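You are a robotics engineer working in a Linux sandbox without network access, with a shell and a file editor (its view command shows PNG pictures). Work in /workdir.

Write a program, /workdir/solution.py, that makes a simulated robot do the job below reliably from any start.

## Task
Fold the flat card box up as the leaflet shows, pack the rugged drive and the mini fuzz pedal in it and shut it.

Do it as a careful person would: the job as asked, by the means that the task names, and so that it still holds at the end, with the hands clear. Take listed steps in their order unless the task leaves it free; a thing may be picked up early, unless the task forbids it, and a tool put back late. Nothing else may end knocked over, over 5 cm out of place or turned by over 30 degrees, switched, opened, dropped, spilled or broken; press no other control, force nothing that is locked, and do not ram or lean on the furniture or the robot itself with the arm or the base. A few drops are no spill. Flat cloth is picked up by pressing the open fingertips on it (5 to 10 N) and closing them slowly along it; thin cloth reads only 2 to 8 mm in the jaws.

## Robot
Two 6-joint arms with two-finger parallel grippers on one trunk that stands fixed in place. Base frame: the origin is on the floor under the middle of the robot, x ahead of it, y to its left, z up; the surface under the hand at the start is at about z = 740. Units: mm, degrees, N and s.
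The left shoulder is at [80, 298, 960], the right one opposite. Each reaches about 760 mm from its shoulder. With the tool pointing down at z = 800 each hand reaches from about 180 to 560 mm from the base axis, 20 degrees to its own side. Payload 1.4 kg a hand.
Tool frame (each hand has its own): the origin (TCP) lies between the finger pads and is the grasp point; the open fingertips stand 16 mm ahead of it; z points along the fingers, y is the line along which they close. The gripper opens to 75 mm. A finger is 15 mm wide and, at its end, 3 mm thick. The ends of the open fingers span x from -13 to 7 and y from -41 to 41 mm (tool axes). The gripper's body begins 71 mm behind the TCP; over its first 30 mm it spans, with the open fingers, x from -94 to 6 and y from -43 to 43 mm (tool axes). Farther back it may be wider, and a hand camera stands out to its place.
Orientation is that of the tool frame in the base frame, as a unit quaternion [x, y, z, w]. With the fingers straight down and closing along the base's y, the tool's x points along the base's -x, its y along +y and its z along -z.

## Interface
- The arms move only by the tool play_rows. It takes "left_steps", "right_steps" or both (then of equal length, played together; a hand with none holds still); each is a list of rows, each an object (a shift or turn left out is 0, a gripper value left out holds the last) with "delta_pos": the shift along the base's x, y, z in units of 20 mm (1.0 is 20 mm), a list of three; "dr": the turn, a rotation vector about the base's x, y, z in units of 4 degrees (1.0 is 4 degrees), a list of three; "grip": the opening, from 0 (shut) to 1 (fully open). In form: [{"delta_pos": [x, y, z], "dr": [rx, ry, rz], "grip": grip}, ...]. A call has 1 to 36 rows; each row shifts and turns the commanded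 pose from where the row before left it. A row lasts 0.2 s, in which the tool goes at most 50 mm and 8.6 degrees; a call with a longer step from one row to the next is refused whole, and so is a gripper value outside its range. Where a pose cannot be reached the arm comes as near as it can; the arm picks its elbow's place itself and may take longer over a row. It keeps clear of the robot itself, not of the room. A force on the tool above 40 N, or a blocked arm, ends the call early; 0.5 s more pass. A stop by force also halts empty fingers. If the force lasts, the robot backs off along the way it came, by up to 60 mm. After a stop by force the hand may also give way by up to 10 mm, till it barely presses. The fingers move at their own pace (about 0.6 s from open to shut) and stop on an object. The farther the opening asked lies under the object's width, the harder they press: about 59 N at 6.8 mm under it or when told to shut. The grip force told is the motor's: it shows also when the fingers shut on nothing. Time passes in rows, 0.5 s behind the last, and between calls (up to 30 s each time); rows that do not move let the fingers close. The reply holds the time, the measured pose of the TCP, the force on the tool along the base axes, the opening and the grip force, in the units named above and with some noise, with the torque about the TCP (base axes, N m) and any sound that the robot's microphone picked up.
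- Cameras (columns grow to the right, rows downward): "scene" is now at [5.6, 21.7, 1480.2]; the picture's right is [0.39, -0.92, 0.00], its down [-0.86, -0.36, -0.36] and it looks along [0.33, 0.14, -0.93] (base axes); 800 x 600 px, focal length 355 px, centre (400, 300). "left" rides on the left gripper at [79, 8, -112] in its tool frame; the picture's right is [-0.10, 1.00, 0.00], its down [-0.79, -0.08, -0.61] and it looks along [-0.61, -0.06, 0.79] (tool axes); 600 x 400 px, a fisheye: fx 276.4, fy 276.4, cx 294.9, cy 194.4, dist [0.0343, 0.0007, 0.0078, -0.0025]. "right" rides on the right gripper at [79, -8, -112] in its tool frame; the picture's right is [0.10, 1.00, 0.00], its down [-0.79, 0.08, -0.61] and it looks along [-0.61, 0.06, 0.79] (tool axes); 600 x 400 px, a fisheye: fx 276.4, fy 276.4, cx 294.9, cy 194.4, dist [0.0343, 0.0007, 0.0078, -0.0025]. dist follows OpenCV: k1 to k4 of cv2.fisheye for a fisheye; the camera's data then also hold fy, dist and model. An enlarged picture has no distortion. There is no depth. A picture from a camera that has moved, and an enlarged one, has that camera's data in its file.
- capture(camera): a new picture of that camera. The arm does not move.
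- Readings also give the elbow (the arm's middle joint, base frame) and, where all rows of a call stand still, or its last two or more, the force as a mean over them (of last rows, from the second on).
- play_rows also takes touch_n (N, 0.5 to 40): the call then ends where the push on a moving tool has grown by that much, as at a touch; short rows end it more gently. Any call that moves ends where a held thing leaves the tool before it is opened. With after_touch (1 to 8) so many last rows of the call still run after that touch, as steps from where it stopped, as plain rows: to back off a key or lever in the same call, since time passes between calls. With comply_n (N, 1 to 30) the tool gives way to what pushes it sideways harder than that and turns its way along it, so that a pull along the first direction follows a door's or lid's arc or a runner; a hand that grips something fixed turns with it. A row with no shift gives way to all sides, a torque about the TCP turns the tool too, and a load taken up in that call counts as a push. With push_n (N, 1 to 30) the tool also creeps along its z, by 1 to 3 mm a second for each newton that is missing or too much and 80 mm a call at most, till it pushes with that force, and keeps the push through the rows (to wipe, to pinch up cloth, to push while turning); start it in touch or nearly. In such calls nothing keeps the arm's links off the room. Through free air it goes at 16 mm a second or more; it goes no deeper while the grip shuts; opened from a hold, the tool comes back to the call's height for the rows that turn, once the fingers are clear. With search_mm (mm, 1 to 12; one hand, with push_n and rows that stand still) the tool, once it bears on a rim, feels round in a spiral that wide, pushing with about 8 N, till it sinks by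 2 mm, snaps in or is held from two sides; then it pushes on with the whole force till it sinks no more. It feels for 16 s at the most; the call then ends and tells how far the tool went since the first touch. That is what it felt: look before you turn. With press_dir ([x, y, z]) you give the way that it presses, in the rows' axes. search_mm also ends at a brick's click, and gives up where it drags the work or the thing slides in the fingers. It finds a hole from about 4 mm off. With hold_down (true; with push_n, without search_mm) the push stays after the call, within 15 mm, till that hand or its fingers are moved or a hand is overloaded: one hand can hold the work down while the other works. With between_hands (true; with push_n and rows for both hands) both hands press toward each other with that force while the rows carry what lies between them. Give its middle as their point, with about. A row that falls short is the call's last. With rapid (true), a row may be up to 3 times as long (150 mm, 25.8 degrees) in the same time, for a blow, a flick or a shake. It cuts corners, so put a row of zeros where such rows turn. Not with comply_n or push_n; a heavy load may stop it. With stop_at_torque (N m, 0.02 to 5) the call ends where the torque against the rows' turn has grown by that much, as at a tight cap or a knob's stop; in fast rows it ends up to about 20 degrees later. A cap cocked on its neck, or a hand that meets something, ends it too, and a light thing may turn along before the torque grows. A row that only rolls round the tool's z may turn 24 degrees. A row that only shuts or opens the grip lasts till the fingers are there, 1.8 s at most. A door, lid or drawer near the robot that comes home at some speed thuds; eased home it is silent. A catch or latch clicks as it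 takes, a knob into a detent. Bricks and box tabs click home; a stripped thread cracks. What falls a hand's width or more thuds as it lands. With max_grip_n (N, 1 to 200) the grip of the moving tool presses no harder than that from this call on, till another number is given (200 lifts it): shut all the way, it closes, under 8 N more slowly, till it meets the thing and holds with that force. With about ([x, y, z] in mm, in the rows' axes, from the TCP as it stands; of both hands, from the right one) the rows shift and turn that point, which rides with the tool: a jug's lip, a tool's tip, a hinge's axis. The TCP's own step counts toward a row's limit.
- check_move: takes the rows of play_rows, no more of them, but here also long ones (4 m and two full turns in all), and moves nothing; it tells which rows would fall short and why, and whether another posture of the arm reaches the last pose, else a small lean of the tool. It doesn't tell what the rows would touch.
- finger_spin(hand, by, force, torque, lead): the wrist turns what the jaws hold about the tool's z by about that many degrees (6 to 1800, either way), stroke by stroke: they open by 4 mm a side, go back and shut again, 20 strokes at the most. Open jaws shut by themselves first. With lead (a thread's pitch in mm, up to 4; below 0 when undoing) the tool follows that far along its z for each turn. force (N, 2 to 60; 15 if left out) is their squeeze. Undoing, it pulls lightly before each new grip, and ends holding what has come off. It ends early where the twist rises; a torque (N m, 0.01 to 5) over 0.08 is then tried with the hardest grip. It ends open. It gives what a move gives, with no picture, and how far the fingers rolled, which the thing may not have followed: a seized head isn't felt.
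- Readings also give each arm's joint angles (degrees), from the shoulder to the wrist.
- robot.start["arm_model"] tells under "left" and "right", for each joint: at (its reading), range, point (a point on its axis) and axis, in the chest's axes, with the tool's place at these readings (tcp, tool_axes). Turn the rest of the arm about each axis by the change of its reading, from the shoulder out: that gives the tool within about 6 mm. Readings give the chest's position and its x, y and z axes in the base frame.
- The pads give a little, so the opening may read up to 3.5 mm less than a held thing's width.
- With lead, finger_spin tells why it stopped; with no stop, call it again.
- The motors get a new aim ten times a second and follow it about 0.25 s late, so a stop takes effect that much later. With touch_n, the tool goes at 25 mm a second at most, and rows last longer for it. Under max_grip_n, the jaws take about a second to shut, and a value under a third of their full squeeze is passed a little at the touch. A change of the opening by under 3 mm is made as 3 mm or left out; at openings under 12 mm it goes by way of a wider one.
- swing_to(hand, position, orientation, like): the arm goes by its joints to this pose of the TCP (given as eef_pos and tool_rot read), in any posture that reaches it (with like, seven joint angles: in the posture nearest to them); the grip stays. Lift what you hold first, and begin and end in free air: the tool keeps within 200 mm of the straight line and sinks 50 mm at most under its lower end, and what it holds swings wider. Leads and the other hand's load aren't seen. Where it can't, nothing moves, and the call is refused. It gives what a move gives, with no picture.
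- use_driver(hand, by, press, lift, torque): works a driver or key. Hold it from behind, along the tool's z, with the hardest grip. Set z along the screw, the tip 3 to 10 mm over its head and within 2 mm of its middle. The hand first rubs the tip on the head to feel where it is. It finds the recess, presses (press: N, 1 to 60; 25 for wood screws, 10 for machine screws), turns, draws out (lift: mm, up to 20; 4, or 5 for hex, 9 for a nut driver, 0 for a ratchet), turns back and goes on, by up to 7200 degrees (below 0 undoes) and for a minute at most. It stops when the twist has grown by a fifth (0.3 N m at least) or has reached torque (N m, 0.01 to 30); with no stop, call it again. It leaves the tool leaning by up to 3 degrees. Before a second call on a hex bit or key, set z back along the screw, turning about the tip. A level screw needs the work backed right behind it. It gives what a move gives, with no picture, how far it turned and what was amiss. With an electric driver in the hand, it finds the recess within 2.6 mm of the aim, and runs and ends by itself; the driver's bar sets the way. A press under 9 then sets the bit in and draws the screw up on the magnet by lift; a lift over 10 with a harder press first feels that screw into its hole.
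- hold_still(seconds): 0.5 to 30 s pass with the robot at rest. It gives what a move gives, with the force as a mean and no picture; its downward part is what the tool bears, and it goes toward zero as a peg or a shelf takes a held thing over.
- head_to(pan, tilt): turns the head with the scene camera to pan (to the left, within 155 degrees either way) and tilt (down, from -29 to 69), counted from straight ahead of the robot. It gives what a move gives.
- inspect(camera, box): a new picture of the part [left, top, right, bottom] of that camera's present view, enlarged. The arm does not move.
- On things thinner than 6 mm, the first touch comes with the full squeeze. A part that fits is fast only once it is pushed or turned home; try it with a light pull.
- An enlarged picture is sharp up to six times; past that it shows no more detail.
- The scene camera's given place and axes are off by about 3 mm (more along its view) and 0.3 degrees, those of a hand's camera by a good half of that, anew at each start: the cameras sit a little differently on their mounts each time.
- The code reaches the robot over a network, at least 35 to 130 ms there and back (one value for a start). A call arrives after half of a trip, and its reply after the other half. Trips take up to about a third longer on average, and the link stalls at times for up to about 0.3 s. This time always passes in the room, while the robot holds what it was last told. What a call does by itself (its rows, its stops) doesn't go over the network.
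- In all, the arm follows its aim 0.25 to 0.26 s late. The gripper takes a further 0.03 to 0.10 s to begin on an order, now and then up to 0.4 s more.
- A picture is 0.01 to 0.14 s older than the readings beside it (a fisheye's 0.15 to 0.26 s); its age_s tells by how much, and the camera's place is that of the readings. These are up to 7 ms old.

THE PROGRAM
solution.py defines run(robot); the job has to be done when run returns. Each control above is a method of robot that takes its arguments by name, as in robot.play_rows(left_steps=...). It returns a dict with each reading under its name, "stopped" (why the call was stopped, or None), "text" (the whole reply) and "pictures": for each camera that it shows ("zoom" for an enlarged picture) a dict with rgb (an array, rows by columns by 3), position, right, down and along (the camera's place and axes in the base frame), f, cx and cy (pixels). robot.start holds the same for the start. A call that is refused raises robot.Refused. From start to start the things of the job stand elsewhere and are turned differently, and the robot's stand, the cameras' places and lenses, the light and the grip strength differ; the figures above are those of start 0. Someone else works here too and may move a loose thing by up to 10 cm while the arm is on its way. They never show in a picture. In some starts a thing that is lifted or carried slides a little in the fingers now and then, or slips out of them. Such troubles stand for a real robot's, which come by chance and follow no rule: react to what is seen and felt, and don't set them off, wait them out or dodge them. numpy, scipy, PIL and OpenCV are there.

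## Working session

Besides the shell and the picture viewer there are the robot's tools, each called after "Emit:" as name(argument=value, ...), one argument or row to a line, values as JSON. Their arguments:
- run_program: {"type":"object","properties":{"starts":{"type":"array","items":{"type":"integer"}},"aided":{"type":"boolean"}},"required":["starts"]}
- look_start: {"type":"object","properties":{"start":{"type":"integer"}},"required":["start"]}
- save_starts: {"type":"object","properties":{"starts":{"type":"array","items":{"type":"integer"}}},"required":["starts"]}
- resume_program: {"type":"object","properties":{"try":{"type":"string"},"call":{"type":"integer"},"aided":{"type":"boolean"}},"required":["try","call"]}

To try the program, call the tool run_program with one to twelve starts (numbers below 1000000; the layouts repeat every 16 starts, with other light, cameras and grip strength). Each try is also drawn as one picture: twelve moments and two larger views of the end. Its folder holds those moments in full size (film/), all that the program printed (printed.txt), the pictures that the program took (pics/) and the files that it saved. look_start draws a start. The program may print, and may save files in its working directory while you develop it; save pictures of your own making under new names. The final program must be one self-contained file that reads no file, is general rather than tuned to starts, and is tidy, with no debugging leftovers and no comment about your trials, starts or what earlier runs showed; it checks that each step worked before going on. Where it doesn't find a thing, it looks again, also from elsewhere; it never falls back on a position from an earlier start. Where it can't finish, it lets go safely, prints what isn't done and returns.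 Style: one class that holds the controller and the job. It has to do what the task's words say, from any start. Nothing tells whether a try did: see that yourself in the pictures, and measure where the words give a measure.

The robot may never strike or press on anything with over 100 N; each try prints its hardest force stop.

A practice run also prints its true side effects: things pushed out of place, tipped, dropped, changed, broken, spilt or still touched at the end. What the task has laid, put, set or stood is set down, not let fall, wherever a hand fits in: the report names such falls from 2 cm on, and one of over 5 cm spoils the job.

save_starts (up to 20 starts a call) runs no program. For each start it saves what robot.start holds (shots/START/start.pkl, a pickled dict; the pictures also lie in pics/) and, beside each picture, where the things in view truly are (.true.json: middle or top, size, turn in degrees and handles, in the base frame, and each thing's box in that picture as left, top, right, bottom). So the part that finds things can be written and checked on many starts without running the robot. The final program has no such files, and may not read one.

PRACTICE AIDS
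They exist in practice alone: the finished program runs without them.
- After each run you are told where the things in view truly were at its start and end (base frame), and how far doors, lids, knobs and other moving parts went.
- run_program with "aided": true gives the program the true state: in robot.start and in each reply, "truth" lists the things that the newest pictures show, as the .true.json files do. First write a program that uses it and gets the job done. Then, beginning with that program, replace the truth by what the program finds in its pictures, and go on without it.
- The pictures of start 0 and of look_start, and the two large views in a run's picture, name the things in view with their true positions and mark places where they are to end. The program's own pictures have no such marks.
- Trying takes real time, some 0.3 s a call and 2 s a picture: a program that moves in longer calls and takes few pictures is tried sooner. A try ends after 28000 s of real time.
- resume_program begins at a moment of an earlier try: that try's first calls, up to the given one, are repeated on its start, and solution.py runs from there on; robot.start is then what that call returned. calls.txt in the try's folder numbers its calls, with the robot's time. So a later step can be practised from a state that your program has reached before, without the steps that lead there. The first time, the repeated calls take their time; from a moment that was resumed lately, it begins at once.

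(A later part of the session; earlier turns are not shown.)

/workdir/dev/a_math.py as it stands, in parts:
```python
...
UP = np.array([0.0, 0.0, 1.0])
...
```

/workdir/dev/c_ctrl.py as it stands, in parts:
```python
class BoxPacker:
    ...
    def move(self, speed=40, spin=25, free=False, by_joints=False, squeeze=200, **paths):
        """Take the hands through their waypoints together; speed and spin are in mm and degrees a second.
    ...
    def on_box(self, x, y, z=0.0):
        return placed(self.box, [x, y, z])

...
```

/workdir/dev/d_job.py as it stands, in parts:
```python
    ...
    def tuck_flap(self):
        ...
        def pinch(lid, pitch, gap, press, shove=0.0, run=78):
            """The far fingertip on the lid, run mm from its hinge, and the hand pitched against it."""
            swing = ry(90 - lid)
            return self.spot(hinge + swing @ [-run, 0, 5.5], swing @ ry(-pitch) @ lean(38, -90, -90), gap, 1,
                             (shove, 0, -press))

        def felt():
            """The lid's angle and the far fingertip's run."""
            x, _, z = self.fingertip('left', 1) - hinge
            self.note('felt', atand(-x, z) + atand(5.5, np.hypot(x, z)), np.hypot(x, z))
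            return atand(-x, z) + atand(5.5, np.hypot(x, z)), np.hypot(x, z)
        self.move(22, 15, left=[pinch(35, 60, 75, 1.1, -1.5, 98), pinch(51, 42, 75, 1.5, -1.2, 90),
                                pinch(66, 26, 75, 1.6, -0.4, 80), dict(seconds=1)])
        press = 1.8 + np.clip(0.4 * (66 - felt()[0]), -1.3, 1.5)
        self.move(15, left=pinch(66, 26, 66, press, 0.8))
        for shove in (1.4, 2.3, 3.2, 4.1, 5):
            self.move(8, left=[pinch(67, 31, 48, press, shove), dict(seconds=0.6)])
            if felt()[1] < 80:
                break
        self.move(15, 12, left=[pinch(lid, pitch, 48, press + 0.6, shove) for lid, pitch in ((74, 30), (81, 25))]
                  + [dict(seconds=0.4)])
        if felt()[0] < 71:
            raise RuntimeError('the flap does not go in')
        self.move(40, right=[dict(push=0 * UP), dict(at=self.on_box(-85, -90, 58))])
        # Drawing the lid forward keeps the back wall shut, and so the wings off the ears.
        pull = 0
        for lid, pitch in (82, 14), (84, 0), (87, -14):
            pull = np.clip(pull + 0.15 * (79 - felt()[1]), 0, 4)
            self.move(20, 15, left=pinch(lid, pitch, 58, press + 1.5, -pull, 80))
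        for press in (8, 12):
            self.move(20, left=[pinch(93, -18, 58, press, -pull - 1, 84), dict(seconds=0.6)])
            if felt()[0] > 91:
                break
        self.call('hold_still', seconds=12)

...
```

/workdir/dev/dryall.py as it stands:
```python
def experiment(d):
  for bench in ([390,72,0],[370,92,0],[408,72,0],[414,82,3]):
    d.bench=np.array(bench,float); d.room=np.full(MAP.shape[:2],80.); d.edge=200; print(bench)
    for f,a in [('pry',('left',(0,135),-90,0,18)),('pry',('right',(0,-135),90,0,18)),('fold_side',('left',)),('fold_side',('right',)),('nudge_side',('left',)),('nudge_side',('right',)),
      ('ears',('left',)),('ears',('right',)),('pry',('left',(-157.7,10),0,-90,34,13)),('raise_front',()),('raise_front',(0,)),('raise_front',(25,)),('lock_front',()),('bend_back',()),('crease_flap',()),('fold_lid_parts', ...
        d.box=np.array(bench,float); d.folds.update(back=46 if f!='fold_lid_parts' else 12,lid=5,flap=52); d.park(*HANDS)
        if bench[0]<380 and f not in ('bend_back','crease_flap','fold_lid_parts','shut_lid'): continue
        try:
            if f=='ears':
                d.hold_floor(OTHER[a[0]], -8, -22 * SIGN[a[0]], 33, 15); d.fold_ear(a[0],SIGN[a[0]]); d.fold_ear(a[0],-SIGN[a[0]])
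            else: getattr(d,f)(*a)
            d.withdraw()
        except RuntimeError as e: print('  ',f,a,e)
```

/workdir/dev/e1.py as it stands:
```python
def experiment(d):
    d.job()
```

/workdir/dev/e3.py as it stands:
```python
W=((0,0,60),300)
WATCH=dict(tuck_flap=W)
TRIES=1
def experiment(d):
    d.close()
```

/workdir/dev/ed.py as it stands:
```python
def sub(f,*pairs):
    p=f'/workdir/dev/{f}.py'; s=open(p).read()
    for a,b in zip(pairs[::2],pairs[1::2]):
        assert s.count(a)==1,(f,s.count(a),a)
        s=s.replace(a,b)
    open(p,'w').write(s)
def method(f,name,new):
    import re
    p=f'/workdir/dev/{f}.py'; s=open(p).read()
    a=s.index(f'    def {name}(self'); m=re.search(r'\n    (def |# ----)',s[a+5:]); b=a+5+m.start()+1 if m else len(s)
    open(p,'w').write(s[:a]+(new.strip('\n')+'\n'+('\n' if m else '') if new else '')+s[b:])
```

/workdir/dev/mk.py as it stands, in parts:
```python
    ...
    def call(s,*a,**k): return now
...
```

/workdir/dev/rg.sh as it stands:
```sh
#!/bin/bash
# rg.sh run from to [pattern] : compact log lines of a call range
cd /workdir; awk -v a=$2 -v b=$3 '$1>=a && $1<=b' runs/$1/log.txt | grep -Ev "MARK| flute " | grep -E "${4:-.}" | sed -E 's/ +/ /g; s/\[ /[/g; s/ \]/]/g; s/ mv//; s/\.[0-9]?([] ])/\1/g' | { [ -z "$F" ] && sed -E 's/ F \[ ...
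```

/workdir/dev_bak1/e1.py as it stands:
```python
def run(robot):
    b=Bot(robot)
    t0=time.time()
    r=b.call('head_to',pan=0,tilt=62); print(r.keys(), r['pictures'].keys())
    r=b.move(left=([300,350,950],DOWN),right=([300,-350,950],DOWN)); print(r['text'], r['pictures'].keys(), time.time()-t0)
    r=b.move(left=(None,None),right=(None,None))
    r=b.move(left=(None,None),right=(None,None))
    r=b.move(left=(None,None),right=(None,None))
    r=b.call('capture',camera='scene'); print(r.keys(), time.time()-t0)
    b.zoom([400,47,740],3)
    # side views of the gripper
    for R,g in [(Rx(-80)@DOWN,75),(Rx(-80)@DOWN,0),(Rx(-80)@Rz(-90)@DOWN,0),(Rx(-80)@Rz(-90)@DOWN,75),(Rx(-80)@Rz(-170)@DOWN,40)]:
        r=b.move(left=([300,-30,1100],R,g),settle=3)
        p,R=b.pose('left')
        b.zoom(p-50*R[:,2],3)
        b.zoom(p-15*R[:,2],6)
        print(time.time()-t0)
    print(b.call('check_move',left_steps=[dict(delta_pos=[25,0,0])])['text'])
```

View /workdir/pics/m.png

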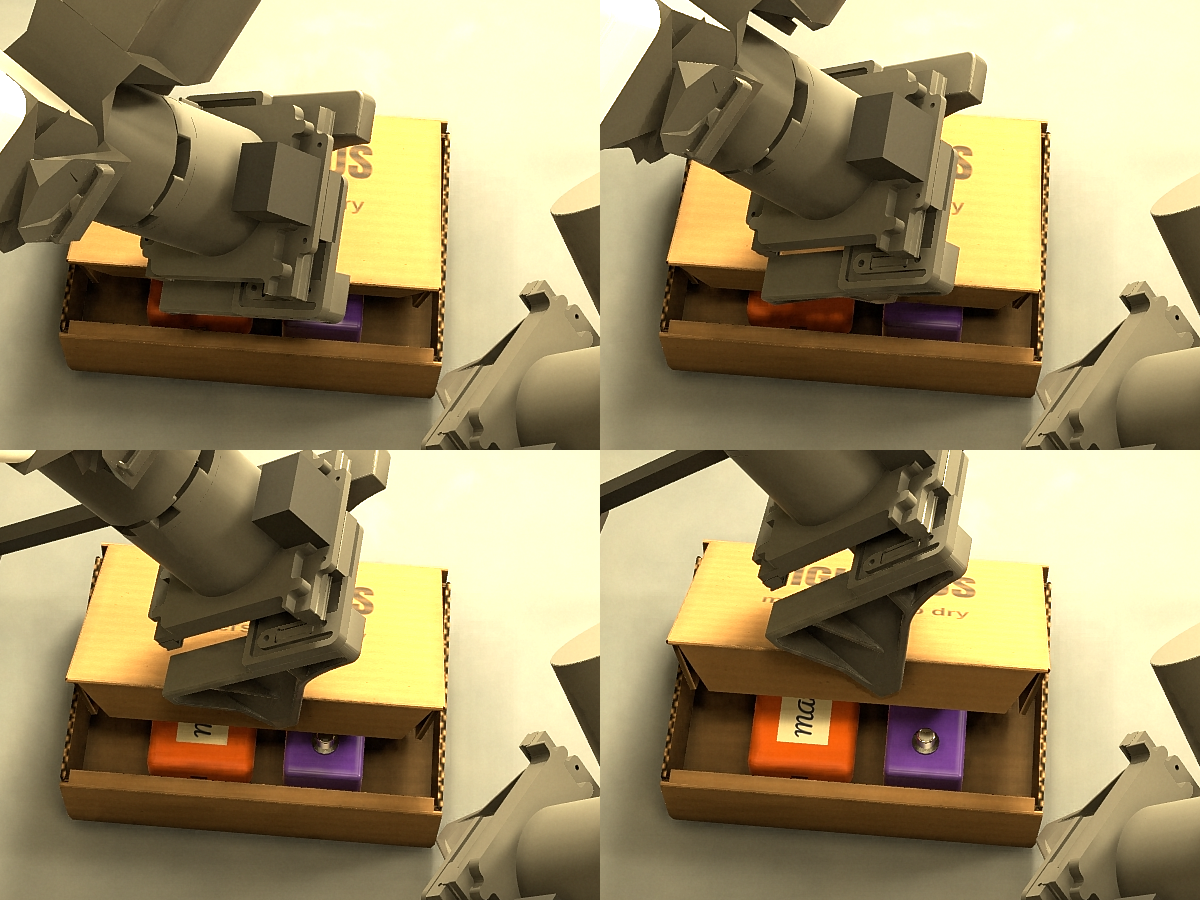

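```bash
cd /workdir && python3 - <<'E'
exec(open('dev/ed.py').read())
s=open('dev/d_job.py').read()
a=s.index("        self.move(15, 12, left=[pinch(lid, pitch, 48, press + 0.6, shove)"); b=s.index("        self.call('hold_still', seconds=12)")
s=s[:a]+'''        self.move(15, 12, left=pinch(74, 30, 48, press + 0.6, shove))
        for press in press + np.arange(0.6, 5, 1.2):
            self.move(15, 12, left=[pinch(81, 25, 48, press, 0.7 * shove), dict(seconds=0.4)])
            if felt()[0] > 78:
                break
        if felt()[0] < 71:
            raise RuntimeError('the flap does not go in')
        # The near finger must be off the lid's end before the hand turns, or the jaws lever the lid open.
        self.move(20, 12, left=[pinch(81, 22, 56, press, -1.5, 80), pinch(82, 17, 68, press, -1.5, 80)])
        self.move(40, right=[dict(push=0 * UP), dict(at=self.on_box(-85, -90, 58))])
        self.move(20, 15, left=[pinch(84, 0, 68, press, -1, 80), pinch(87, -14, 68, press + 1, -1, 80)])
        for press in (9, 13):
            self.move(20, left=[pinch(93, -18, 68, press, -1, 84), dict(seconds=0.6)])
            if felt()[0] > 91:
                break
'''+s[b:]
open('dev/d_job.py','w').write(s)
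E
python3 dev/mk.py dev/e3.py 114_start0 close
```

```text
resume call 692
DRY EXC [('experiment', 1771), ('close', 1649), ('attempt', 1724), ('attempt', 1482), ('check2', 1723), ('shut', 1646), ('hand_view', 742), ('picture', 617)] KeyError('pictures')
```

Emit:
resume_program(
  try="114_start0",
  call=692,
  aided=true,
)

```text
start 0: the program ran to its end; ended at 1331 s after 41 calls; force stops 0; side effects: none; picture: runs/118_start0/film.png
truly, at the start (base frame, mm): flat card box middle [375.0, 165.0, 741.0], turned -29.0 degrees; rugged drive middle [485.0, -73.0, 749.0], turned -58.0 degrees; flat card box inside top [376.0, 167.0, 743.0], turned -29.0 degrees; mini fuzz pedal middle [333.0, -60.0, 756.0], turned -179.0 degrees; cleaner bottle cap middle [241.0, -320.0, 748.0], turned 90.0 degrees; caddy middle [364.0, -500.0, 766.0], turned -90.0 degrees; flat card box left back ear middle [318.0, 296.0, 741.0], turned to 0.0 degrees (shut 90.0, open 0.0); flat card box left side middle [276.0, 220.0, 741.0], turned to 0.0 degrees (shut 90.0, open 0.0); flat card box back wall middle [417.0, 243.0, 741.0], turned to -0.0 degrees (shut 90.0, open 0.0); flat card box left lid wing middle [368.0, 367.0, 741.0], turned to 0.0 degrees (shut 90.0, open 0.0); duster middle [386.0, -244.0, 756.0], its own corners [[372.0, -128.0, 742.0], [313.0, -217.0, 741.0], [302.0, -337.0, 741.0], [454.0, -250.0, 741.0]], 29% lying open; head cleaner bottle middle [495.0, -335.0, 780.0], turned -90.0 degrees; flat card box lid middle [457.0, 316.0, 741.0], turned to 0.0 degrees (shut 90.0, open 0.0); flat card box left front ear middle [232.0, 140.0, 741.0], turned to -0.0 degrees (shut 90.0, open 0.0); flat card box front wall middle [333.0, 88.0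, 741.0], turned to -0.0 degrees (shut 90.0, open 0.0); flat card box lid flap middle [495.0, 385.0, 741.0], turned to 0.0 degrees (shut 90.0, open 0.0)
truly, at the end (base frame, mm): flat card box middle [375.0, 81.0, 741.0], turned -83.0 degrees; rugged drive middle [377.0, 110.0, 752.0], turned -83.0 degrees; flat card box inside top [377.0, 81.0, 743.0], turned -83.0 degrees; mini fuzz pedal middle [381.0, 48.0, 759.0], turned -83.0 degrees; cleaner bottle cap middle [241.0, -320.0, 748.0], turned 90.0 degrees; duster middle [386.0, -244.0, 756.0], its own corners [[372.0, -128.0, 742.0], [313.0, -217.0, 741.0], [302.0, -337.0, 741.0], [454.0, -250.0, 741.0]], 29% lying open; folded teal t-shirt middle [364.0, 557.0, 771.0], turned -89.0 degrees; caddy middle [364.0, -500.0, 766.0], turned -90.0 degrees; folded teal t-shirt middle [373.0, 562.0, 750.0], turned -91.0 degrees; flat card box left side middle [364.0, 172.0, 763.0], turned to 89.5 degrees (shut 90.0, open 0.0); head cleaner bottle middle [495.0, -335.0, 780.0], turned -90.0 degrees; flat card box left lid wing middle [369.0, 164.0, 769.0], turned to 102.9 degrees (shut 90.0, open 0.0); flat card box left back ear middle [430.0, 156.0, 763.0], turned to 89.6 degrees (shut 90.0, open 0.0); swab tube middle [500.0, -215.0, 780.0], turned -90.0 degrees; flat card box wall top middle [312.0, 73.0, 785.0], turned to 84.9 degrees (shut 90.0, open 0.0); flat card box lid flap middle [320.0, 74.0, 768.0], turned to 87.0 degrees (shut 90.0, open 0.0)
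truly, parts that move: flat card box left back ear turns from 90 (shut) to 0 (open) degrees: 0 at the start, 0 to 93.6 on the way, 89.6 at the end; flat card box left side turns from 90 (shut) to 0 (open) degrees: 0 at the start, 0 to 89.5 on the way, 89.5 at the end; flat card box back wall turns from 90 (shut) to 0 (open) degrees: -0 at the start, -0 to 90.8 on the way, 87.1 at the end; flat card box left lid wing turns from 90 (shut) to 0 (open) degrees: 0 at the start, 0 to 103.5 on the way, 102.9 at the end; flat card box lid turns from 90 (shut) to 0 (open) degrees: 0 at the start, 0 to 92.5 on the way, 92.4 at the end; flat card box left front ear turns from 90 (shut) to 0 (open) degrees: -0 at the start, -0 to 90.3 on the way, 89.6 at the end; flat card box front wall turns from 90 (shut) to 0 (open) degrees: -0 at the start, -0 to 90.6 on the way, 89.3 at the end; flat card box lid flap turns from 90 (shut) to 0 (open) degrees: 0 at the start, 0 to 122.3 on the way, 87 at the end
```

```bash
cd /workdir && F=1 W=170 dev/rg.sh 118_start0 699 741 | grep -v "park\|rise\|withdraw"
```

```text
699 hook_lid l [-9 -9 122] err [-0 7 -5] F [10 -2 0] w 73.8
700 tuck_flap l [-33 -18 83] err [4 1 2] F [1 1 5] w 73.6
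701 SNAP B=91 I=95 lw=103 ls=89 L=58 fl=75 rw=103 rs=89 T=84 box=[385, 79, 741],5,t0
701 felt 62 78.1
702 tuck_flap l [-25 -19 82] err [6 0 2] F [-7 1 3] w 66.0
703 SNAP fl=95
704 tuck_flap l [-22 -17 76] err [1 2 0] F [6 -2 -0] w 48.8
705 SNAP B=90 L=64 fl=121
705 felt 66 77.0
706 tuck_flap l [-24 -17 67] err [1 2 1] F [5 -1 0] w 49.0
707 SNAP B=88 L=72 fl=120
708 tuck_flap l [-24 -18 60] err [4 1 4] F [-0 3 9] w 49.2
709 SNAP B=85 lb=89 L=79 fl=121 rb=89
709 felt 76 74.5
710 tuck_flap l [-24 -18 59] err [4 1 3] F [-0 1 10] w 49.2
711 SNAP 
711 felt 77 74.6
712 tuck_flap l [-25 -17 57] err [4 2 2] F [0 0 9] w 49.2
713 SNAP B=86 L=80 fl=122
713 felt 78 74.4
713 felt 78 74.4
714 tuck_flap l [-33 -16 54] err [8 3 -1] F [-2 0 3] w 67.9
715 SNAP F=89 I=94 L=83 fl=92 T=85 box=[381, 80, 741],6,t0
716 tuck_flap r [-83 -93 55] err [1 -3 -2] F [5 1 -4] w 0.0
717 SNAP 
718 tuck_flap l [-40 -13 56] err [1 6 -8] F [-7 0 4] w 68.3
719 SNAP B=91 L=92 fl=88 rb=90 rf=90 box=[375, 81, 741],7,t0
720 tuck_flap l [-41 -13 53] err [5 6 -0] F [6 0 7] w 68.3
721 SNAP ls=90
721 felt 93 78.2
724 let_go l [-41 -12 86] err F [-0 -1 -0] w 75.0
729 box [371 84 7] 0.8
729 item pedal [410 84 -82] 25 -1.3
730 travel r [-28 -133 88] err [-3 1 -1] F [-7 -4 0] w 75.0
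733 CHECK shutting the lid True ls=90/89 rs=90/89 lf=90/0 rf=90/0 lb=90/94 rb=90/94 F=89/89 T=85/85 I=94/95 B=87/88 L=92/92 fl=87/86 lw=103/102 rw=103/103 box [371 84 7] 
```

```bash
cd /workdir && python3 - <<'E'
exec(open('dev/ed.py').read())
sub('d_job',"[pinch(84, 0, 68, press, -1, 80), pinch(87, -14, 68, press + 1, -1, 80)]","[pinch(84, 0, 68, press, -0.4, 80), pinch(87, -14, 68, press + 1, -0.4, 80)]")
E
python3 dev/mk.py dev/e1.py; python3 dev/mk.py dev/dryall.py; python3 dev/mk.py dev/e1.py
```

```text
[390, 72, 0]
   raise_front () the top does not bend
   raise_front (0,) the top does not bend
   raise_front (25,) the top does not bend
[370, 92, 0]
[408, 72, 0]
   raise_front () the top does not bend
   raise_front (0,) the top does not bend
   raise_front (25,) the top does not bend
[414, 82, 3]
DRY reach right ('fold_ear', 1160) [40. 74. 25. 78. 99. 36.] [454.  21. 795.]
DRY reach right ('rise', 571) [40. 67. 26. 82. 99. 36.] [450.  18. 850.]
   raise_front () the top does not bend
   raise_front (0,) the top does not bend
   raise_front (25,) the top does not bend
```

Emit:
run_program(
  starts=[18,19,22,24,26,27,30],
  aided=true,
)

```text
start 18: the program ran to its end; ended at 1166 s after 618 calls; force stops 1, the hardest at 40 N; side effects: none; picture: runs/119_start18/film.png
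truly, at the start (base frame, mm): flat card box middle [430.0, 100.0, 741.0], turned -83.0 degrees; rugged drive middle [468.0, -135.0, 749.0], turned 177.0 degrees; flat card box inside top [432.0, 100.0, 743.0], turned -83.0 degrees; mini fuzz pedal middle [333.0, -101.0, 756.0], turned -61.0 degrees; flat card box left front ear middle [327.0, 201.0, 741.0], turned to -0.0 degrees (shut 90.0, open 0.0); flat card box front wall middle [342.0, 89.0, 741.0], turned to -0.0 degrees (shut 90.0, open 0.0); flat card box left side middle [417.0, 212.0, 741.0], turned to 0.0 degrees (shut 90.0, open 0.0); flat card box wall top middle [318.0, 86.0, 741.0], turned to -0.0 degrees (shut 90.0, open 0.0); flat card box inner wall middle [293.0, 83.0, 741.0], turned to -0.0 degrees (shut 90.0, open 0.0); caddy middle [414.0, -550.0, 766.0], turned -90.0 degrees; cleaner bottle cap middle [291.0, -370.0, 748.0], turned 90.0 degrees; flat card box left back ear middle [504.0, 222.0, 741.0], turned to 0.0 degrees (shut 90.0, open 0.0); flat card box back wall middle [518.0, 110.0, 741.0], turned to -0.0 degrees (shut 90.0, open 0.0); flat card box right front ear middle [353.0, -23.0, 741.0], turned to -0.0 degrees (shut 90.0, open 0.0); flat card box right side middle [443.0, -13.0, 741.0], turned to 0.0 degrees (shut 90.0, open 0.0); head cleaner bottle middle [545.0, -385.0, 780.0], turned -90.0 degrees
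truly, at the end (base frame, mm): flat card box middle [387.0, 79.0, 741.0], turned -86.0 degrees; rugged drive middle [390.0, 108.0, 752.0], turned 94.0 degrees; flat card box inside top [389.0, 79.0, 743.0], turned -86.0 degrees; cleaner bottle cap middle [291.0, -370.0, 748.0], turned 90.0 degrees; folded teal t-shirt middle [415.0, 507.0, 771.0], turned -89.0 degrees; duster middle [436.0, -294.0, 756.0], its own corners [[422.0, -178.0, 742.0], [363.0, -267.0, 741.0], [352.0, -387.0, 741.0], [503.0, -301.0, 741.0]], 29% lying open; folded teal t-shirt middle [423.0, 512.0, 750.0], turned -91.0 degrees; flat card box left side middle [381.0, 170.0, 763.0], turned to 89.6 degrees (shut 90.0, open 0.0); flat card box left front ear middle [319.0, 138.0, 763.0], turned to 89.5 degrees (shut 90.0, open 0.0); flat card box left lid wing middle [386.0, 162.0, 769.0], turned to 103.3 degrees (shut 90.0, open 0.0); caddy middle [414.0, -550.0, 766.0], turned -90.0 degrees; head cleaner bottle middle [545.0, -385.0, 780.0], turned -90.0 degrees; flat card box wall top middle [324.0, 74.0, 785.0], turned to 83.6 degrees (shut 90.0, open 0.0); flat card box left back ear middle [446.0, 151.0, 763.0], turned to 89.5 degrees (shut 90.0, open 0.0); swab tube middle [550.0, -265.0, 780.0], turned -90.0 degrees; flat card box lid flap middle [332.0, 75.0, 767.0], turned to 86.6 degrees (shut 90.0, open 0.0)
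truly, parts that move: flat card box left front ear turns from 90 (shut) to 0 (open) degrees: -0 at the start, -69.4 to 136.2 on the way, 89.5 at the end; flat card box front wall turns from 90 (shut) to 0 (open) degrees: -0 at the start, -0.2 to 91.8 on the way, 89.3 at the end; flat card box left side turns from 90 (shut) to 0 (open) degrees: 0 at the start, 0 to 158 on the way, 89.6 at the end; flat card box wall top turns from 90 (shut) to 0 (open) degrees: -0 at the start, -0 to 95 on the way, 83.6 at the end; flat card box inner wall turns from 90 (shut) to 0 (open) degrees: -0 at the start, -0 to 109.5 on the way, 95.3 at the end; flat card box left back ear turns from 90 (shut) to 0 (open) degrees: 0 at the start, -69.4 to 160.5 on the way, 89.5 at the end; flat card box back wall turns from 90 (shut) to 0 (open) degrees: -0 at the start, -0.4 to 90.8 on the way, 87.1 at the end; flat card box right front ear turns from 90 (shut) to 0 (open) degrees: -0 at the start, -54 to 140 on the way, 89.5 at the end

start 19: the program ran to its end; ended at 1077 s after 574 calls; force stops 1, the hardest at 40 N; side effects: none; picture: runs/119_start19/film.png
truly, at the start (base frame, mm): flat card box middle [489.0, 223.0, 741.0], turned -85.0 degrees; rugged drive middle [552.0, -7.0, 749.0], turned 88.0 degrees; flat card box inside top [490.0, 223.0, 743.0], turned -85.0 degrees; mini fuzz pedal middle [410.0, 9.0, 756.0], turned -86.0 degrees; flat card box inner wall middle [351.0, 212.0, 741.0], turned to 0.0 degrees (shut 90.0, open 0.0); flat card box wall top middle [376.0, 214.0, 741.0], turned to -0.0 degrees (shut 90.0, open 0.0); flat card box left front ear middle [390.0, 328.0, 741.0], turned to -0.0 degrees (shut 90.0, open 0.0); flat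 card box front wall middle [401.0, 216.0, 741.0], turned to -0.0 degrees (shut 90.0, open 0.0); caddy middle [464.0, -450.0, 766.0], turned -90.0 degrees; flat card box left side middle [480.0, 336.0, 741.0], turned to 0.0 degrees (shut 90.0, open 0.0); flat card box right front ear middle [408.0, 103.0, 741.0], turned to -0.0 degrees (shut 90.0, open 0.0); cleaner bottle cap middle [341.0, -270.0, 748.0], turned 90.0 degrees; cracked roller middle [425.0, -650.0, 747.0], turned -90.0 degrees; flat card box right side middle [498.0, 110.0, 741.0], turned to 0.0 degrees (shut 90.0, open 0.0); flat card box left back ear middle [567.0, 343.0, 741.0], turned to 0.0 degrees (shut 90.0, open 0.0); flat card box back wall middle [577.0, 230.0, 741.0], turned to -0.0 degrees (shut 90.0, open 0.0)
truly, at the end (base frame, mm): flat card box middle [370.0, 93.0, 741.0], turned -88.0 degrees; rugged drive middle [373.0, 119.0, 752.0], turned 91.0 degrees; flat card box inside top [371.0, 93.0, 743.0], turned -88.0 degrees; cleaner bottle cap middle [341.0, -270.0, 748.0], turned 90.0 degrees; flat card box left side middle [367.0, 184.0, 763.0], turned to 90.5 degrees (shut 90.0, open 0.0); flat card box left lid wing middle [372.0, 176.0, 768.0], turned to 103.4 degrees (shut 90.0, open 0.0); flat card box wall top middle [306.0, 91.0, 785.0], turned to 89.3 degrees (shut 90.0, open 0.0); flat card box left back ear middle [431.0, 161.0, 763.0], turned to 89.6 degrees (shut 90.0, open 0.0); caddy middle [464.0, -450.0, 766.0], turned -90.0 degrees; flat card box lid flap middle [314.0, 91.0, 766.0], turned to 86.1 degrees (shut 90.0, open 0.0); flat card box front wall middle [303.0, 91.0, 763.0], turned to 89.3 degrees (shut 90.0, open 0.0); flat card box lid middle [377.0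, 93.0, 784.0], turned to 93.4 degrees (shut 90.0, open 0.0); folded teal t-shirt middle [464.0, 607.0, 771.0], turned -89.0 degrees; duster middle [486.0, -194.0, 756.0], its own corners [[472.0, -78.0, 742.0], [413.0, -167.0, 741.0], [402.0, -287.0, 741.0], [554.0, -200.0, 741.0]], 29% lying open; folded teal t-shirt middle [473.0, 612.0, 750.0], turned -91.0 degrees; cracked roller middle [425.0, -650.0, 747.0], turned -90.0 degrees
truly, parts that move: flat card box inner wall turns from 90 (shut) to 0 (open) degrees: 0 at the start, -1.2 to 111 on the way, 89.7 at the end; flat card box wall top turns from 90 (shut) to 0 (open) degrees: -0 at the start, -1.1 to 98.7 on the way, 89.3 at the end; flat card box left front ear turns from 90 (shut) to 0 (open) degrees: -0 at the start, -71.4 to 136.1 on the way, 89.6 at the end; flat card box front wall turns from 90 (shut) to 0 (open) degrees: -0 at the start, -0 to 92.8 on the way, 89.3 at the end; flat card box left side turns from 90 (shut) to 0 (open) degrees: 0 at the start, 0 to 158.5 on the way, 90.5 at the end; flat card box right front ear turns from 90 (shut) to 0 (open) degrees: -0 at the start, -28.9 to 144.8 on the way, 89.5 at the end; flat card box right side turns from 90 (shut) to 0 (open) degrees: 0 at the start, -0.1 to 146.9 on the way, 89.5 at the end; flat card box left back ear turns from 90 (shut) to 0 (open) degrees: 0 at the start, -71.3 to 161.2 on the way, 89.6 at the end

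start 22: the program ran to its end; ended at 1169 s after 664 calls; force stops 0; side effects: none; picture: runs/119_start22/film.png
truly, at the start (base frame, mm): flat card box middle [386.0, 166.0, 741.0], turned -103.0 degrees; rugged drive middle [507.0, -55.0, 749.0], turned -103.0 degrees; flat card box inside top [388.0, 165.0, 743.0], turned -103.0 degrees; mini fuzz pedal middle [299.0, -76.0, 756.0], turned -38.0 degrees; flat card box left front ear middle [323.0, 296.0, 741.0], turned to -0.0 degrees (shut 90.0, open 0.0); flat card box left side middle [411.0, 276.0, 741.0], turned to 0.0 degrees (shut 90.0, open 0.0); flat card box front wall middle [300.0, 185.0, 741.0], turned to -0.0 degrees (shut 90.0, open 0.0); flat card box wall top middle [275.0, 191.0, 741.0], turned to 0.0 degrees (shut 90.0, open 0.0); flat card box inner wall middle [252.0, 196.0, 741.0], turned to 0.0 degrees (shut 90.0, open 0.0); cleaner bottle cap middle [241.0, -320.0, 748.0], turned 90.0 degrees; flat card box left back ear middle [496.0, 257.0, 741.0], turned to 0.0 degrees (shut 90.0, open 0.0); flat card box back wall middle [472.0, 146.0, 741.0], turned to -0.0 degrees (shut 90.0, open 0.0); caddy middle [364.0, -500.0, 766.0], turned -90.0 degrees; flat card box right front ear middle [273.0, 75.0, 741.0], turned to -0.0 degrees (shut 90.0, open 0.0); flat card box right side middle [361.0, 55.0, 741.0], turned to 0.0 degrees (shut 90.0, open 0.0); duster middle [386.0, -244.0, 756.0], its own corners [[372.0, -128.0, 742.0], [313.0, -217.0, 741.0], [302.0, -337.0, 741.0], [453.0, -251.0, 741.0]], 29% lying open
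truly, at the end (base frame, mm): flat card box middle [377.0, 85.0, 741.0], turned -84.0 degrees; rugged drive middle [381.0, 117.0, 752.0], turned -84.0 degrees; flat card box inside top [379.0, 85.0, 743.0], turned -84.0 degrees; mini fuzz pedal middle [386.0, 48.0, 759.0], turned -84.0 degrees; cleaner bottle cap middle [241.0, -320.0, 748.0], turned 90.0 degrees; duster middle [386.0, -244.0, 756.0], its own corners [[372.0, -128.0, 742.0], [313.0, -217.0, 741.0], [302.0, -337.0, 741.0], [453.0, -251.0, 741.0]], 29% lying open; folded teal t-shirt middle [365.0, 557.0, 771.0], turned -89.0 degrees; caddy middle [364.0, -500.0, 766.0], turned -90.0 degrees; folded teal t-shirt middle [373.0, 562.0, 750.0], turned -91.0 degrees; flat card box left side middle [368.0, 176.0, 763.0], turned to 89.5 degrees (shut 90.0, open 0.0); flat card box left lid wing middle [373.0, 169.0, 770.0], turned to 103.1 degrees (shut 90.0, open 0.0); flat card box left front ear middle [307.0, 143.0, 763.0], turned to 89.5 degrees (shut 90.0, open 0.0); head cleaner bottle middle [495.0, -335.0, 780.0], turned -90.0 degrees; flat card box left back ear middle [433.0, 158.0, 763.0], turned to 90.6 degrees (shut 90.0, open 0.0); swab tube middle [500.0, -215.0, 780.0], turned -90.0 degrees; flat card box wall top middle [314.0, 79.0, 785.0], turned to 81.0 degrees (shut 90.0, open 0.0)
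truly, parts that move: flat card box left front ear turns from 90 (shut) to 0 (open) degrees: -0 at the start, -30.1 to 150 on the way, 89.5 at the end; flat card box left side turns from 90 (shut) to 0 (open) degrees: 0 at the start, 0 to 147.2 on the way, 89.5 at the end; flat card box front wall turns from 90 (shut) to 0 (open) degrees: -0 at the start, -0.2 to 93.2 on the way, 89.4 at the end; flat card box wall top turns from 90 (shut) to 0 (open) degrees: 0 at the start, 0 to 98.4 on the way, 81 at the end; flat card box inner wall turns from 90 (shut) to 0 (open) degrees: 0 at the start, -1.2 to 110.2 on the way, 97.9 at the end; flat card box left back ear turns from 90 (shut) to 0 (open) degrees: 0 at the start, -30 to 163.3 on the way, 90.6 at the end; flat card box back wall turns from 90 (shut) to 0 (open) degrees: -0 at the start, -0.1 to 90.8 on the way, 87.2 at the end; flat card box right front ear turns from 90 (shut) to 0 (open) degrees: -0 at the start, -28.7 to 140.3 on the way, 89.5 at the end

start 24: the program ran to its end; ended at 34 s after 24 calls; force stops 0; side effects: none; picture: runs/119_start24/film.png
truly, at the start (base frame, mm): flat card box middle [286.0, 208.0, 741.0], turned -75.0 degrees; rugged drive middle [450.0, 7.0, 749.0], turned -69.0 degrees; flat card box inside top [288.0, 209.0, 743.0], turned -75.0 degrees; mini fuzz pedal middle [310.0, -26.0, 756.0], turned 112.0 degrees; flat card box left back ear middle [341.0, 340.0, 741.0], turned to 0.0 degrees (shut 90.0, open 0.0); flat card box left side middle [256.0, 317.0, 741.0], turned to 0.0 degrees (shut 90.0, open 0.0); caddy middle [314.0, -450.0, 766.0], turned -90.0 degrees; head cleaner bottle middle [445.0, -285.0, 780.0], turned -90.0 degrees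; flat card box left lid wing middle [426.0, 354.0, 741.0], turned to 0.0 degrees (shut 90.0, open 0.0); flat card box back wall middle [371.0, 232.0, 741.0], turned to -0.0 degrees (shut 90.0, open 0.0); flat card box left front ear middle [169.0, 293.0, 741.0], turned to -0.0 degrees (shut 90.0, open 0.0); cleaner bottle cap middle [191.0, -270.0, 748.0], turned 90.0 degrees; duster middle [336.0, -194.0, 756.0], its own corners [[322.0, -78.0, 742.0], [263.0, -167.0, 741.0], [252.0, -287.0, 741.0], [404.0, -200.0, 741.0]], 29% lying open; flat card box lid middle [451.0, 254.0, 741.0], turned to -0.0 degrees (shut 90.0, open 0.0); flat card box front wall middle [201.0, 185.0, 741.0], turned to -0.0 degrees (shut 90.0, open 0.0); flat card box wall top middle [177.0, 178.0, 741.0], turned to -0.0 degrees (shut 90.0, open 0.0)
truly, at the end (base frame, mm): flat card box middle [286.0, 208.0, 741.0], turned -75.0 degrees; rugged drive middle [450.0, 7.0, 749.0], turned -69.0 degrees; flat card box inside top [288.0, 209.0, 743.0], turned -75.0 degrees; mini fuzz pedal middle [310.0, -26.0, 756.0], turned 112.0 degrees; flat card box left side middle [256.0, 317.0, 741.0], turned to 0.0 degrees (shut 90.0, open 0.0); flat card box left back ear middle [341.0, 340.0, 741.0], turned to 0.0 degrees (shut 90.0, open 0.0); cleaner bottle cap middle [191.0, -270.0, 748.0], turned 90.0 degrees; flat card box left front ear middle [169.0, 293.0, 741.0], turned to -0.0 degrees (shut 90.0, open 0.0); caddy middle [314.0, -450.0, 766.0], turned -90.0 degrees; flat card box left lid wing middle [426.0, 354.0, 741.0], turned to 0.0 degrees (shut 90.0, open 0.0); head cleaner bottle middle [445.0, -285.0, 780.0], turned -90.0 degrees; duster middle [336.0, -194.0, 756.0], its own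 corners [[322.0, -78.0, 742.0], [263.0, -167.0, 741.0], [252.0, -287.0, 741.0], [404.0, -200.0, 741.0]], 29% lying open; flat card box back wall middle [371.0, 232.0, 741.0], turned to -0.0 degrees (shut 90.0, open 0.0); flat card box front wall middle [201.0, 185.0, 741.0], turned to -0.0 degrees (shut 90.0, open 0.0); flat card box wall top middle [177.0, 178.0, 741.0], turned to -0.0 degrees (shut 90.0, open 0.0); folded teal t-shirt middle [314.0, 607.0, 771.0], turned -89.0 degrees
truly, parts that move: flat card box left back ear turns from 90 (shut) to 0 (open) degrees: 0 at the start, 0 to 0 on the way, 0 at the end; flat card box left side turns from 90 (shut) to 0 (open) degrees: 0 at the start, 0 to 0 on the way, 0 at the end; flat card box left lid wing turns from 90 (shut) to 0 (open) degrees: 0 at the start, 0 to 0 on the way, 0 at the end; flat card box back wall turns from 90 (shut) to 0 (open) degrees: -0 at the start, -0 to -0 on the way, -0 at the end; flat card box left front ear turns from 90 (shut) to 0 (open) degrees: -0 at the start, -0 to -0 on the way, -0 at the end; flat card box lid turns from 90 (shut) to 0 (open) degrees: -0 at the start, -0 to -0 on the way, -0 at the end; flat card box front wall turns from 90 (shut) to 0 (open) degrees: -0 at the start, -0 to -0 on the way, -0 at the end; flat card box wall top turns from 90 (shut) to 0 (open) degrees: -0 at the start, -0 to -0 on the way, -0 at the end
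EXC

start 26: the program ran to its end; ended at 856 s after 490 calls; force stops 3, the hardest at 44 N; side effects: none; picture: runs/119_start26/film.png
truly, at the start (base frame, mm): flat card box middle [507.0, 239.0, 741.0], turned -146.0 degrees; rugged drive middle [594.0, -88.0, 749.0], turned -5.0 degrees; flat card box inside top [508.0, 238.0, 743.0], turned -146.0 degrees; mini fuzz pedal middle [470.0, -59.0, 756.0], turned -80.0 degrees; cleaner bottle cap middle [391.0, -320.0, 748.0], turned 90.0 degrees; flat card box right front ear middle [363.0, 251.0, 741.0], turned to -0.0 degrees (shut 90.0, open 0.0); caddy middle [514.0, -500.0, 766.0], turned -90.0 degrees; flat card box right side middle [413.0, 176.0, 741.0], turned to 0.0 degrees (shut 90.0, open 0.0); flat card box wall top middle [444.0, 333.0, 741.0], turned to 0.0 degrees (shut 90.0, open 0.0); flat card box inner wall middle [430.0, 353.0, 741.0], turned to 0.0 degrees (shut 90.0, open 0.0); flat card box front wall middle [458.0, 312.0, 741.0], turned to -0.0 degrees (shut 90.0, open 0.0); flat card box right back ear middle [463.0, 103.0, 741.0], turned to 0.0 degrees (shut 90.0, open 0.0); cracked roller middle [475.0, -700.0, 747.0], turned -90.0 degrees; duster middle [536.0, -244.0, 756.0], its own corners [[522.0, -128.0, 742.0], [463.0, -217.0, 741.0], [452.0, -337.0, 741.0], [604.0, -250.0, 741.0]], 29% lying open; head cleaner bottle middle [645.0, -335.0, 780.0], turned -90.0 degrees; flat card box back wall middle [557.0, 166.0, 741.0], turned to 0.0 degrees (shut 90.0, open 0.0)
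truly, at the end (base frame, mm): flat card box middle [424.0, 70.0, 741.0], turned -92.0 degrees; rugged drive middle [649.0, 402.0, 749.0], turned 80.0 degrees; flat card box inside top [426.0, 70.0, 743.0], turned -92.0 degrees; mini fuzz pedal middle [384.0, -210.0, 756.0], turned -75.0 degrees; cleaner bottle cap middle [391.0, -320.0, 748.0], turned 90.0 degrees; flat card box left front ear middle [361.0, 139.0, 765.0], turned to 85.0 degrees (shut 90.0, open 0.0); flat card box left side middle [428.0, 163.0, 763.0], turned to 86.1 degrees (shut 90.0, open 0.0); flat card box wall top middle [336.0, 74.0, 781.0], turned to 56.4 degrees (shut 90.0, open 0.0); flat card box inner wall middle [358.0, 73.0, 787.0], turned to 57.5 degrees (shut 90.0, open 0.0); flat card box front wall middle [346.0, 73.0, 760.0], turned to 57.1 degrees (shut 90.0, open 0.0); folded teal t-shirt middle [514.0, 557.0, 771.0], turned -89.0 degrees; duster middle [536.0, -244.0, 755.0], its own corners [[522.0, -128.0, 742.0], [463.0, -217.0, 741.0], [452.0, -337.0, 741.0], [604.0, -250.0, 741.0]], 29% lying open; flat card box left back ear middle [489.0, 136.0, 765.0], turned to 93.5 degrees (shut 90.0, open 0.0); folded teal t-shirt middle [523.0, 562.0, 750.0], turned -91.0 degrees; caddy middle [514.0, -500.0, 766.0], turned -90.0 degrees; flat card box right front ear middle [356.0, 7.0, 765.0], turned to 85.4 degrees (shut 90.0, open 0.0)
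truly, parts that move: flat card box right front ear turns from 90 (shut) to 0 (open) degrees: -0 at the start, -37 to 138.9 on the way, 85.4 at the end; flat card box right side turns from 90 (shut) to 0 (open) degrees: 0 at the start, -0.1 to 148.9 on the way, 86.7 at the end; flat card box wall top turns from 90 (shut) to 0 (open) degrees: 0 at the start, 0 to 97.9 on the way, 56.4 at the end; flat card box inner wall turns from 90 (shut) to 0 (open) degrees: 0 at the start, 0 to 110.7 on the way, 57.5 at the end; flat card box front wall turns from 90 (shut) to 0 (open) degrees: -0 at the start, -4.5 to 98.9 on the way, 57.1 at the end; flat card box right back ear turns from 90 (shut) to 0 (open) degrees: 0 at the start, -37 to 163.5 on the way, 94.4 at the end; flat card box back wall turns from 90 (shut) to 0 (open) degrees: 0 at the start, -0.3 to 0.2 on the way, 0 at the end; flat card box left front ear turns from 90 (shut) to 0 (open) degrees: -0 at the start, -32 to 144.5 on the way, 85 at the end
locking the front wall: the inner wall slipped from under the finger
locking the front wall: the inner wall slipped from under the finger
bending the back wall: stopped in row 3 (left hand): the force on the tool passed its limit at 42 N (the readings are from after the stop); the commanded pose is now the measured one
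bending the back wall: stopped in row 3 (left hand): the force on the tool passed its limit at 41 N (the readings are from after the stop); the commanded pose is now the measured one
bending the back wall: stopped in row 3 (left hand): the force on the tool passed its limit at 44 N (the readings are from after the stop); the commanded pose is now the measured one
EXC

start 27: the program ran to its end; ended at 983 s after 524 calls; force stops 0; side effects: none; picture: runs/119_start27/film.png
truly, at the start (base frame, mm): flat card box middle [370.0, 47.0, 741.0], turned -76.0 degrees; rugged drive middle [413.0, -160.0, 749.0], turned -11.0 degrees; flat card box inside top [371.0, 47.0, 743.0], turned -76.0 degrees; mini fuzz pedal middle [298.0, -165.0, 756.0], turned 147.0 degrees; flat card box left side middle [343.0, 157.0, 741.0], turned to 0.0 degrees (shut 90.0, open 0.0); flat card box front wall middle [284.0, 26.0, 741.0], turned to -0.0 degrees (shut 90.0, open 0.0); flat card box left front ear middle [255.0, 135.0, 741.0], turned to -0.0 degrees (shut 90.0, open 0.0); flat card box wall top middle [260.0, 20.0, 741.0], turned to -0.0 degrees (shut 90.0, open 0.0); flat card box inner wall middle [236.0, 14.0, 741.0], turned to 0.0 degrees (shut 90.0, open 0.0); flat card box back wall middle [455.0, 68.0, 741.0], turned to -0.0 degrees (shut 90.0, open 0.0); flat card box left back ear middle [428.0, 177.0, 741.0], turned to 0.0 degrees (shut 90.0, open 0.0); flat card box right side middle [397.0, -63.0, 741.0], turned to 0.0 degrees (shut 90.0, open 0.0); flat card box right front ear middle [309.0, -84.0, 741.0], turned to -0.0 degrees (shut 90.0, open 0.0); duster middle [386.0, -344.0, 756.0], its own corners [[372.0, -228.0, 742.0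], [313.0, -317.0, 741.0], [302.0, -437.0, 741.0], [453.0, -351.0, 741.0]], 29% lying open; flat card box right back ear middle [482.0, -42.0, 741.0], turned to 0.0 degrees (shut 90.0, open 0.0); dust brush middle [500.0, -255.0, 776.0], turned -90.0 degrees
truly, at the end (base frame, mm): flat card box middle [397.0, 59.0, 741.0], turned -89.0 degrees; rugged drive middle [461.0, -168.0, 749.0], turned -73.0 degrees; flat card box inside top [399.0, 59.0, 743.0], turned -89.0 degrees; mini fuzz pedal middle [298.0, -165.0, 756.0], turned 147.0 degrees; cleaner bottle cap middle [241.0, -420.0, 748.0], turned 90.0 degrees; folded teal t-shirt middle [365.0, 457.0, 771.0], turned -89.0 degrees; duster middle [386.0, -344.0, 756.0], its own corners [[372.0, -228.0, 742.0], [313.0, -317.0, 741.0], [302.0, -437.0, 741.0], [453.0, -351.0, 741.0]], 29% lying open; folded teal t-shirt middle [373.0, 462.0, 750.0], turned -91.0 degrees; swab tube middle [500.0, -315.0, 780.0], turned -90.0 degrees; head cleaner bottle middle [495.0, -435.0, 780.0], turned -90.0 degrees; dust brush middle [500.0, -255.0, 776.0], turned -90.0 degrees; flat card box left front ear middle [331.0, 123.0, 764.0], turned to 85.9 degrees (shut 90.0, open 0.0); flat card box left side middle [396.0, 151.0, 763.0], turned to 88.3 degrees (shut 90.0, open 0.0); caddy middle [364.0, -600.0, 766.0], turned -90.0 degrees; splicing tape roll middle [550.0, -370.0, 746.0], turned -90.0 degrees; flat card box wall top middle [306.0, 58.0, 779.0], turned to 53.6 degrees (shut 90.0, open 0.0)
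truly, parts that move: flat card box left side turns from 90 (shut) to 0 (open) degrees: 0 at the start, 0 to 150.9 on the way, 88.3 at the end; flat card box front wall turns from 90 (shut) to 0 (open) degrees: -0 at the start, -0.2 to 91.1 on the way, 52.8 at the end; flat card box left front ear turns from 90 (shut) to 0 (open) degrees: -0 at the start, -44.6 to 144.5 on the way, 85.9 at the end; flat card box wall top turns from 90 (shut) to 0 (open) degrees: -0 at the start, -0 to 98.6 on the way, 53.6 at the end; flat card box inner wall turns from 90 (shut) to 0 (open) degrees: 0 at the start, 0 to 119.4 on the way, 67 at the end; flat card box back wall turns from 90 (shut) to 0 (open) degrees: -0 at the start, -0 to 0.4 on the way, 0.1 at the end; flat card box left back ear turns from 90 (shut) to 0 (open) degrees: 0 at the start, -44.6 to 162.8 on the way, 93.7 at the end; flat card box right side turns from 90 (shut) to 0 (open) degrees: 0 at the start, 0 to 148.2 on the way, 88.3 at the end
EXC

start 30: the program ran to its end; ended at 1076 s after 581 calls; force stops 0; side effects: none; picture: runs/119_start30/film.png
truly, at the start (base frame, mm): flat card box middle [351.0, 148.0, 741.0], turned -104.0 degrees; rugged drive middle [499.0, -144.0, 749.0], turned -76.0 degrees; flat card box inside top [352.0, 147.0, 743.0], turned -104.0 degrees; mini fuzz pedal middle [295.0, -167.0, 756.0], turned -84.0 degrees; cleaner bottle cap middle [241.0, -420.0, 748.0], turned 90.0 degrees; flat card box front wall middle [265.0, 169.0, 741.0], turned to -0.0 degrees (shut 90.0, open 0.0); flat card box right side middle [324.0, 38.0, 741.0], turned to 0.0 degrees (shut 90.0, open 0.0); flat card box wall top middle [241.0, 175.0, 741.0],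 turned to -0.0 degrees (shut 90.0, open 0.0); flat card box right front ear middle [236.0, 59.0, 741.0], turned to -0.0 degrees (shut 90.0, open 0.0); flat card box inner wall middle [217.0, 180.0, 741.0], turned to 0.0 degrees (shut 90.0, open 0.0); flat card box back wall middle [437.0, 127.0, 741.0], turned to -0.0 degrees (shut 90.0, open 0.0); flat card box right back ear middle [409.0, 17.0, 741.0], turned to 0.0 degrees (shut 90.0, open 0.0); duster middle [386.0, -344.0, 756.0], its own corners [[372.0, -228.0, 742.0], [313.0, -317.0, 741.0], [302.0, -437.0, 741.0], [454.0, -350.0, 741.0]], 29% lying open; flat card box left side middle [378.0, 258.0, 741.0], turned to 0.0 degrees (shut 90.0, open 0.0); flat card box left front ear middle [290.0, 279.0, 741.0], turned to -0.0 degrees (shut 90.0, open 0.0); flat card box left back ear middle [463.0, 236.0, 741.0], turned to 0.0 degrees (shut 90.0, open 0.0)
truly, at the end (base frame, mm): flat card box middle [384.0, 77.0, 741.0], turned -84.0 degrees; rugged drive middle [386.0, 106.0, 752.0], turned -85.0 degrees; flat card box inside top [385.0, 77.0, 743.0], turned -84.0 degrees; cleaner bottle cap middle [241.0, -420.0, 748.0], turned 90.0 degrees; folded teal t-shirt middle [364.0, 457.0, 771.0], turned -89.0 degrees; duster middle [386.0, -344.0, 756.0], its own corners [[372.0, -228.0, 742.0], [313.0, -317.0, 741.0], [302.0, -437.0, 741.0], [454.0, -350.0, 741.0]], 29% lying open; folded teal t-shirt middle [373.0, 462.0, 750.0], turned -91.0 degrees; head cleaner bottle middle [495.0, -435.0, 780.0], turned -90.0 degrees; swab tube middle [500.0, -315.0, 780.0], turned -90.0 degrees; flat card box left side middle [374.0, 168.0, 763.0], turned to 89.5 degrees (shut 90.0, open 0.0); flat card box left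 lid wing middle [379.0, 161.0, 770.0], turned to 103.4 degrees (shut 90.0, open 0.0); flat card box left front ear middle [314.0, 135.0, 763.0], turned to 89.5 degrees (shut 90.0, open 0.0); dust brush middle [500.0, -255.0, 776.0], turned -90.0 degrees; caddy middle [364.0, -600.0, 766.0], turned -90.0 degrees; flat card box left back ear middle [440.0, 151.0, 763.0], turned to 89.6 degrees (shut 90.0, open 0.0); flat card box wall top middle [320.0, 71.0, 785.0], turned to 85.5 degrees (shut 90.0, open 0.0)
truly, parts that move: flat card box front wall turns from 90 (shut) to 0 (open) degrees: -0 at the start, -0.2 to 92 on the way, 89.3 at the end; flat card box right side turns from 90 (shut) to 0 (open) degrees: 0 at the start, -0.1 to 148.7 on the way, 89.5 at the end; flat card box wall top turns from 90 (shut) to 0 (open) degrees: -0 at the start, -0 to 98.3 on the way, 85.5 at the end; flat card box right front ear turns from 90 (shut) to 0 (open) degrees: -0 at the start, -36.3 to 141.3 on the way, 89.5 at the end; flat card box inner wall turns from 90 (shut) to 0 (open) degrees: 0 at the start, -0.6 to 109.1 on the way, 93.5 at the end; flat card box back wall turns from 90 (shut) to 0 (open) degrees: -0 at the start, -0.1 to 90.8 on the way, 87.1 at the end; flat card box right back ear turns from 90 (shut) to 0 (open) degrees: 0 at the start, -36.2 to 165.9 on the way, 89.6 at the end; flat card box left side turns from 90 (shut) to 0 (open) degrees: 0 at the start, 0 to 150.2 on the way, 89.5 at the end
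```

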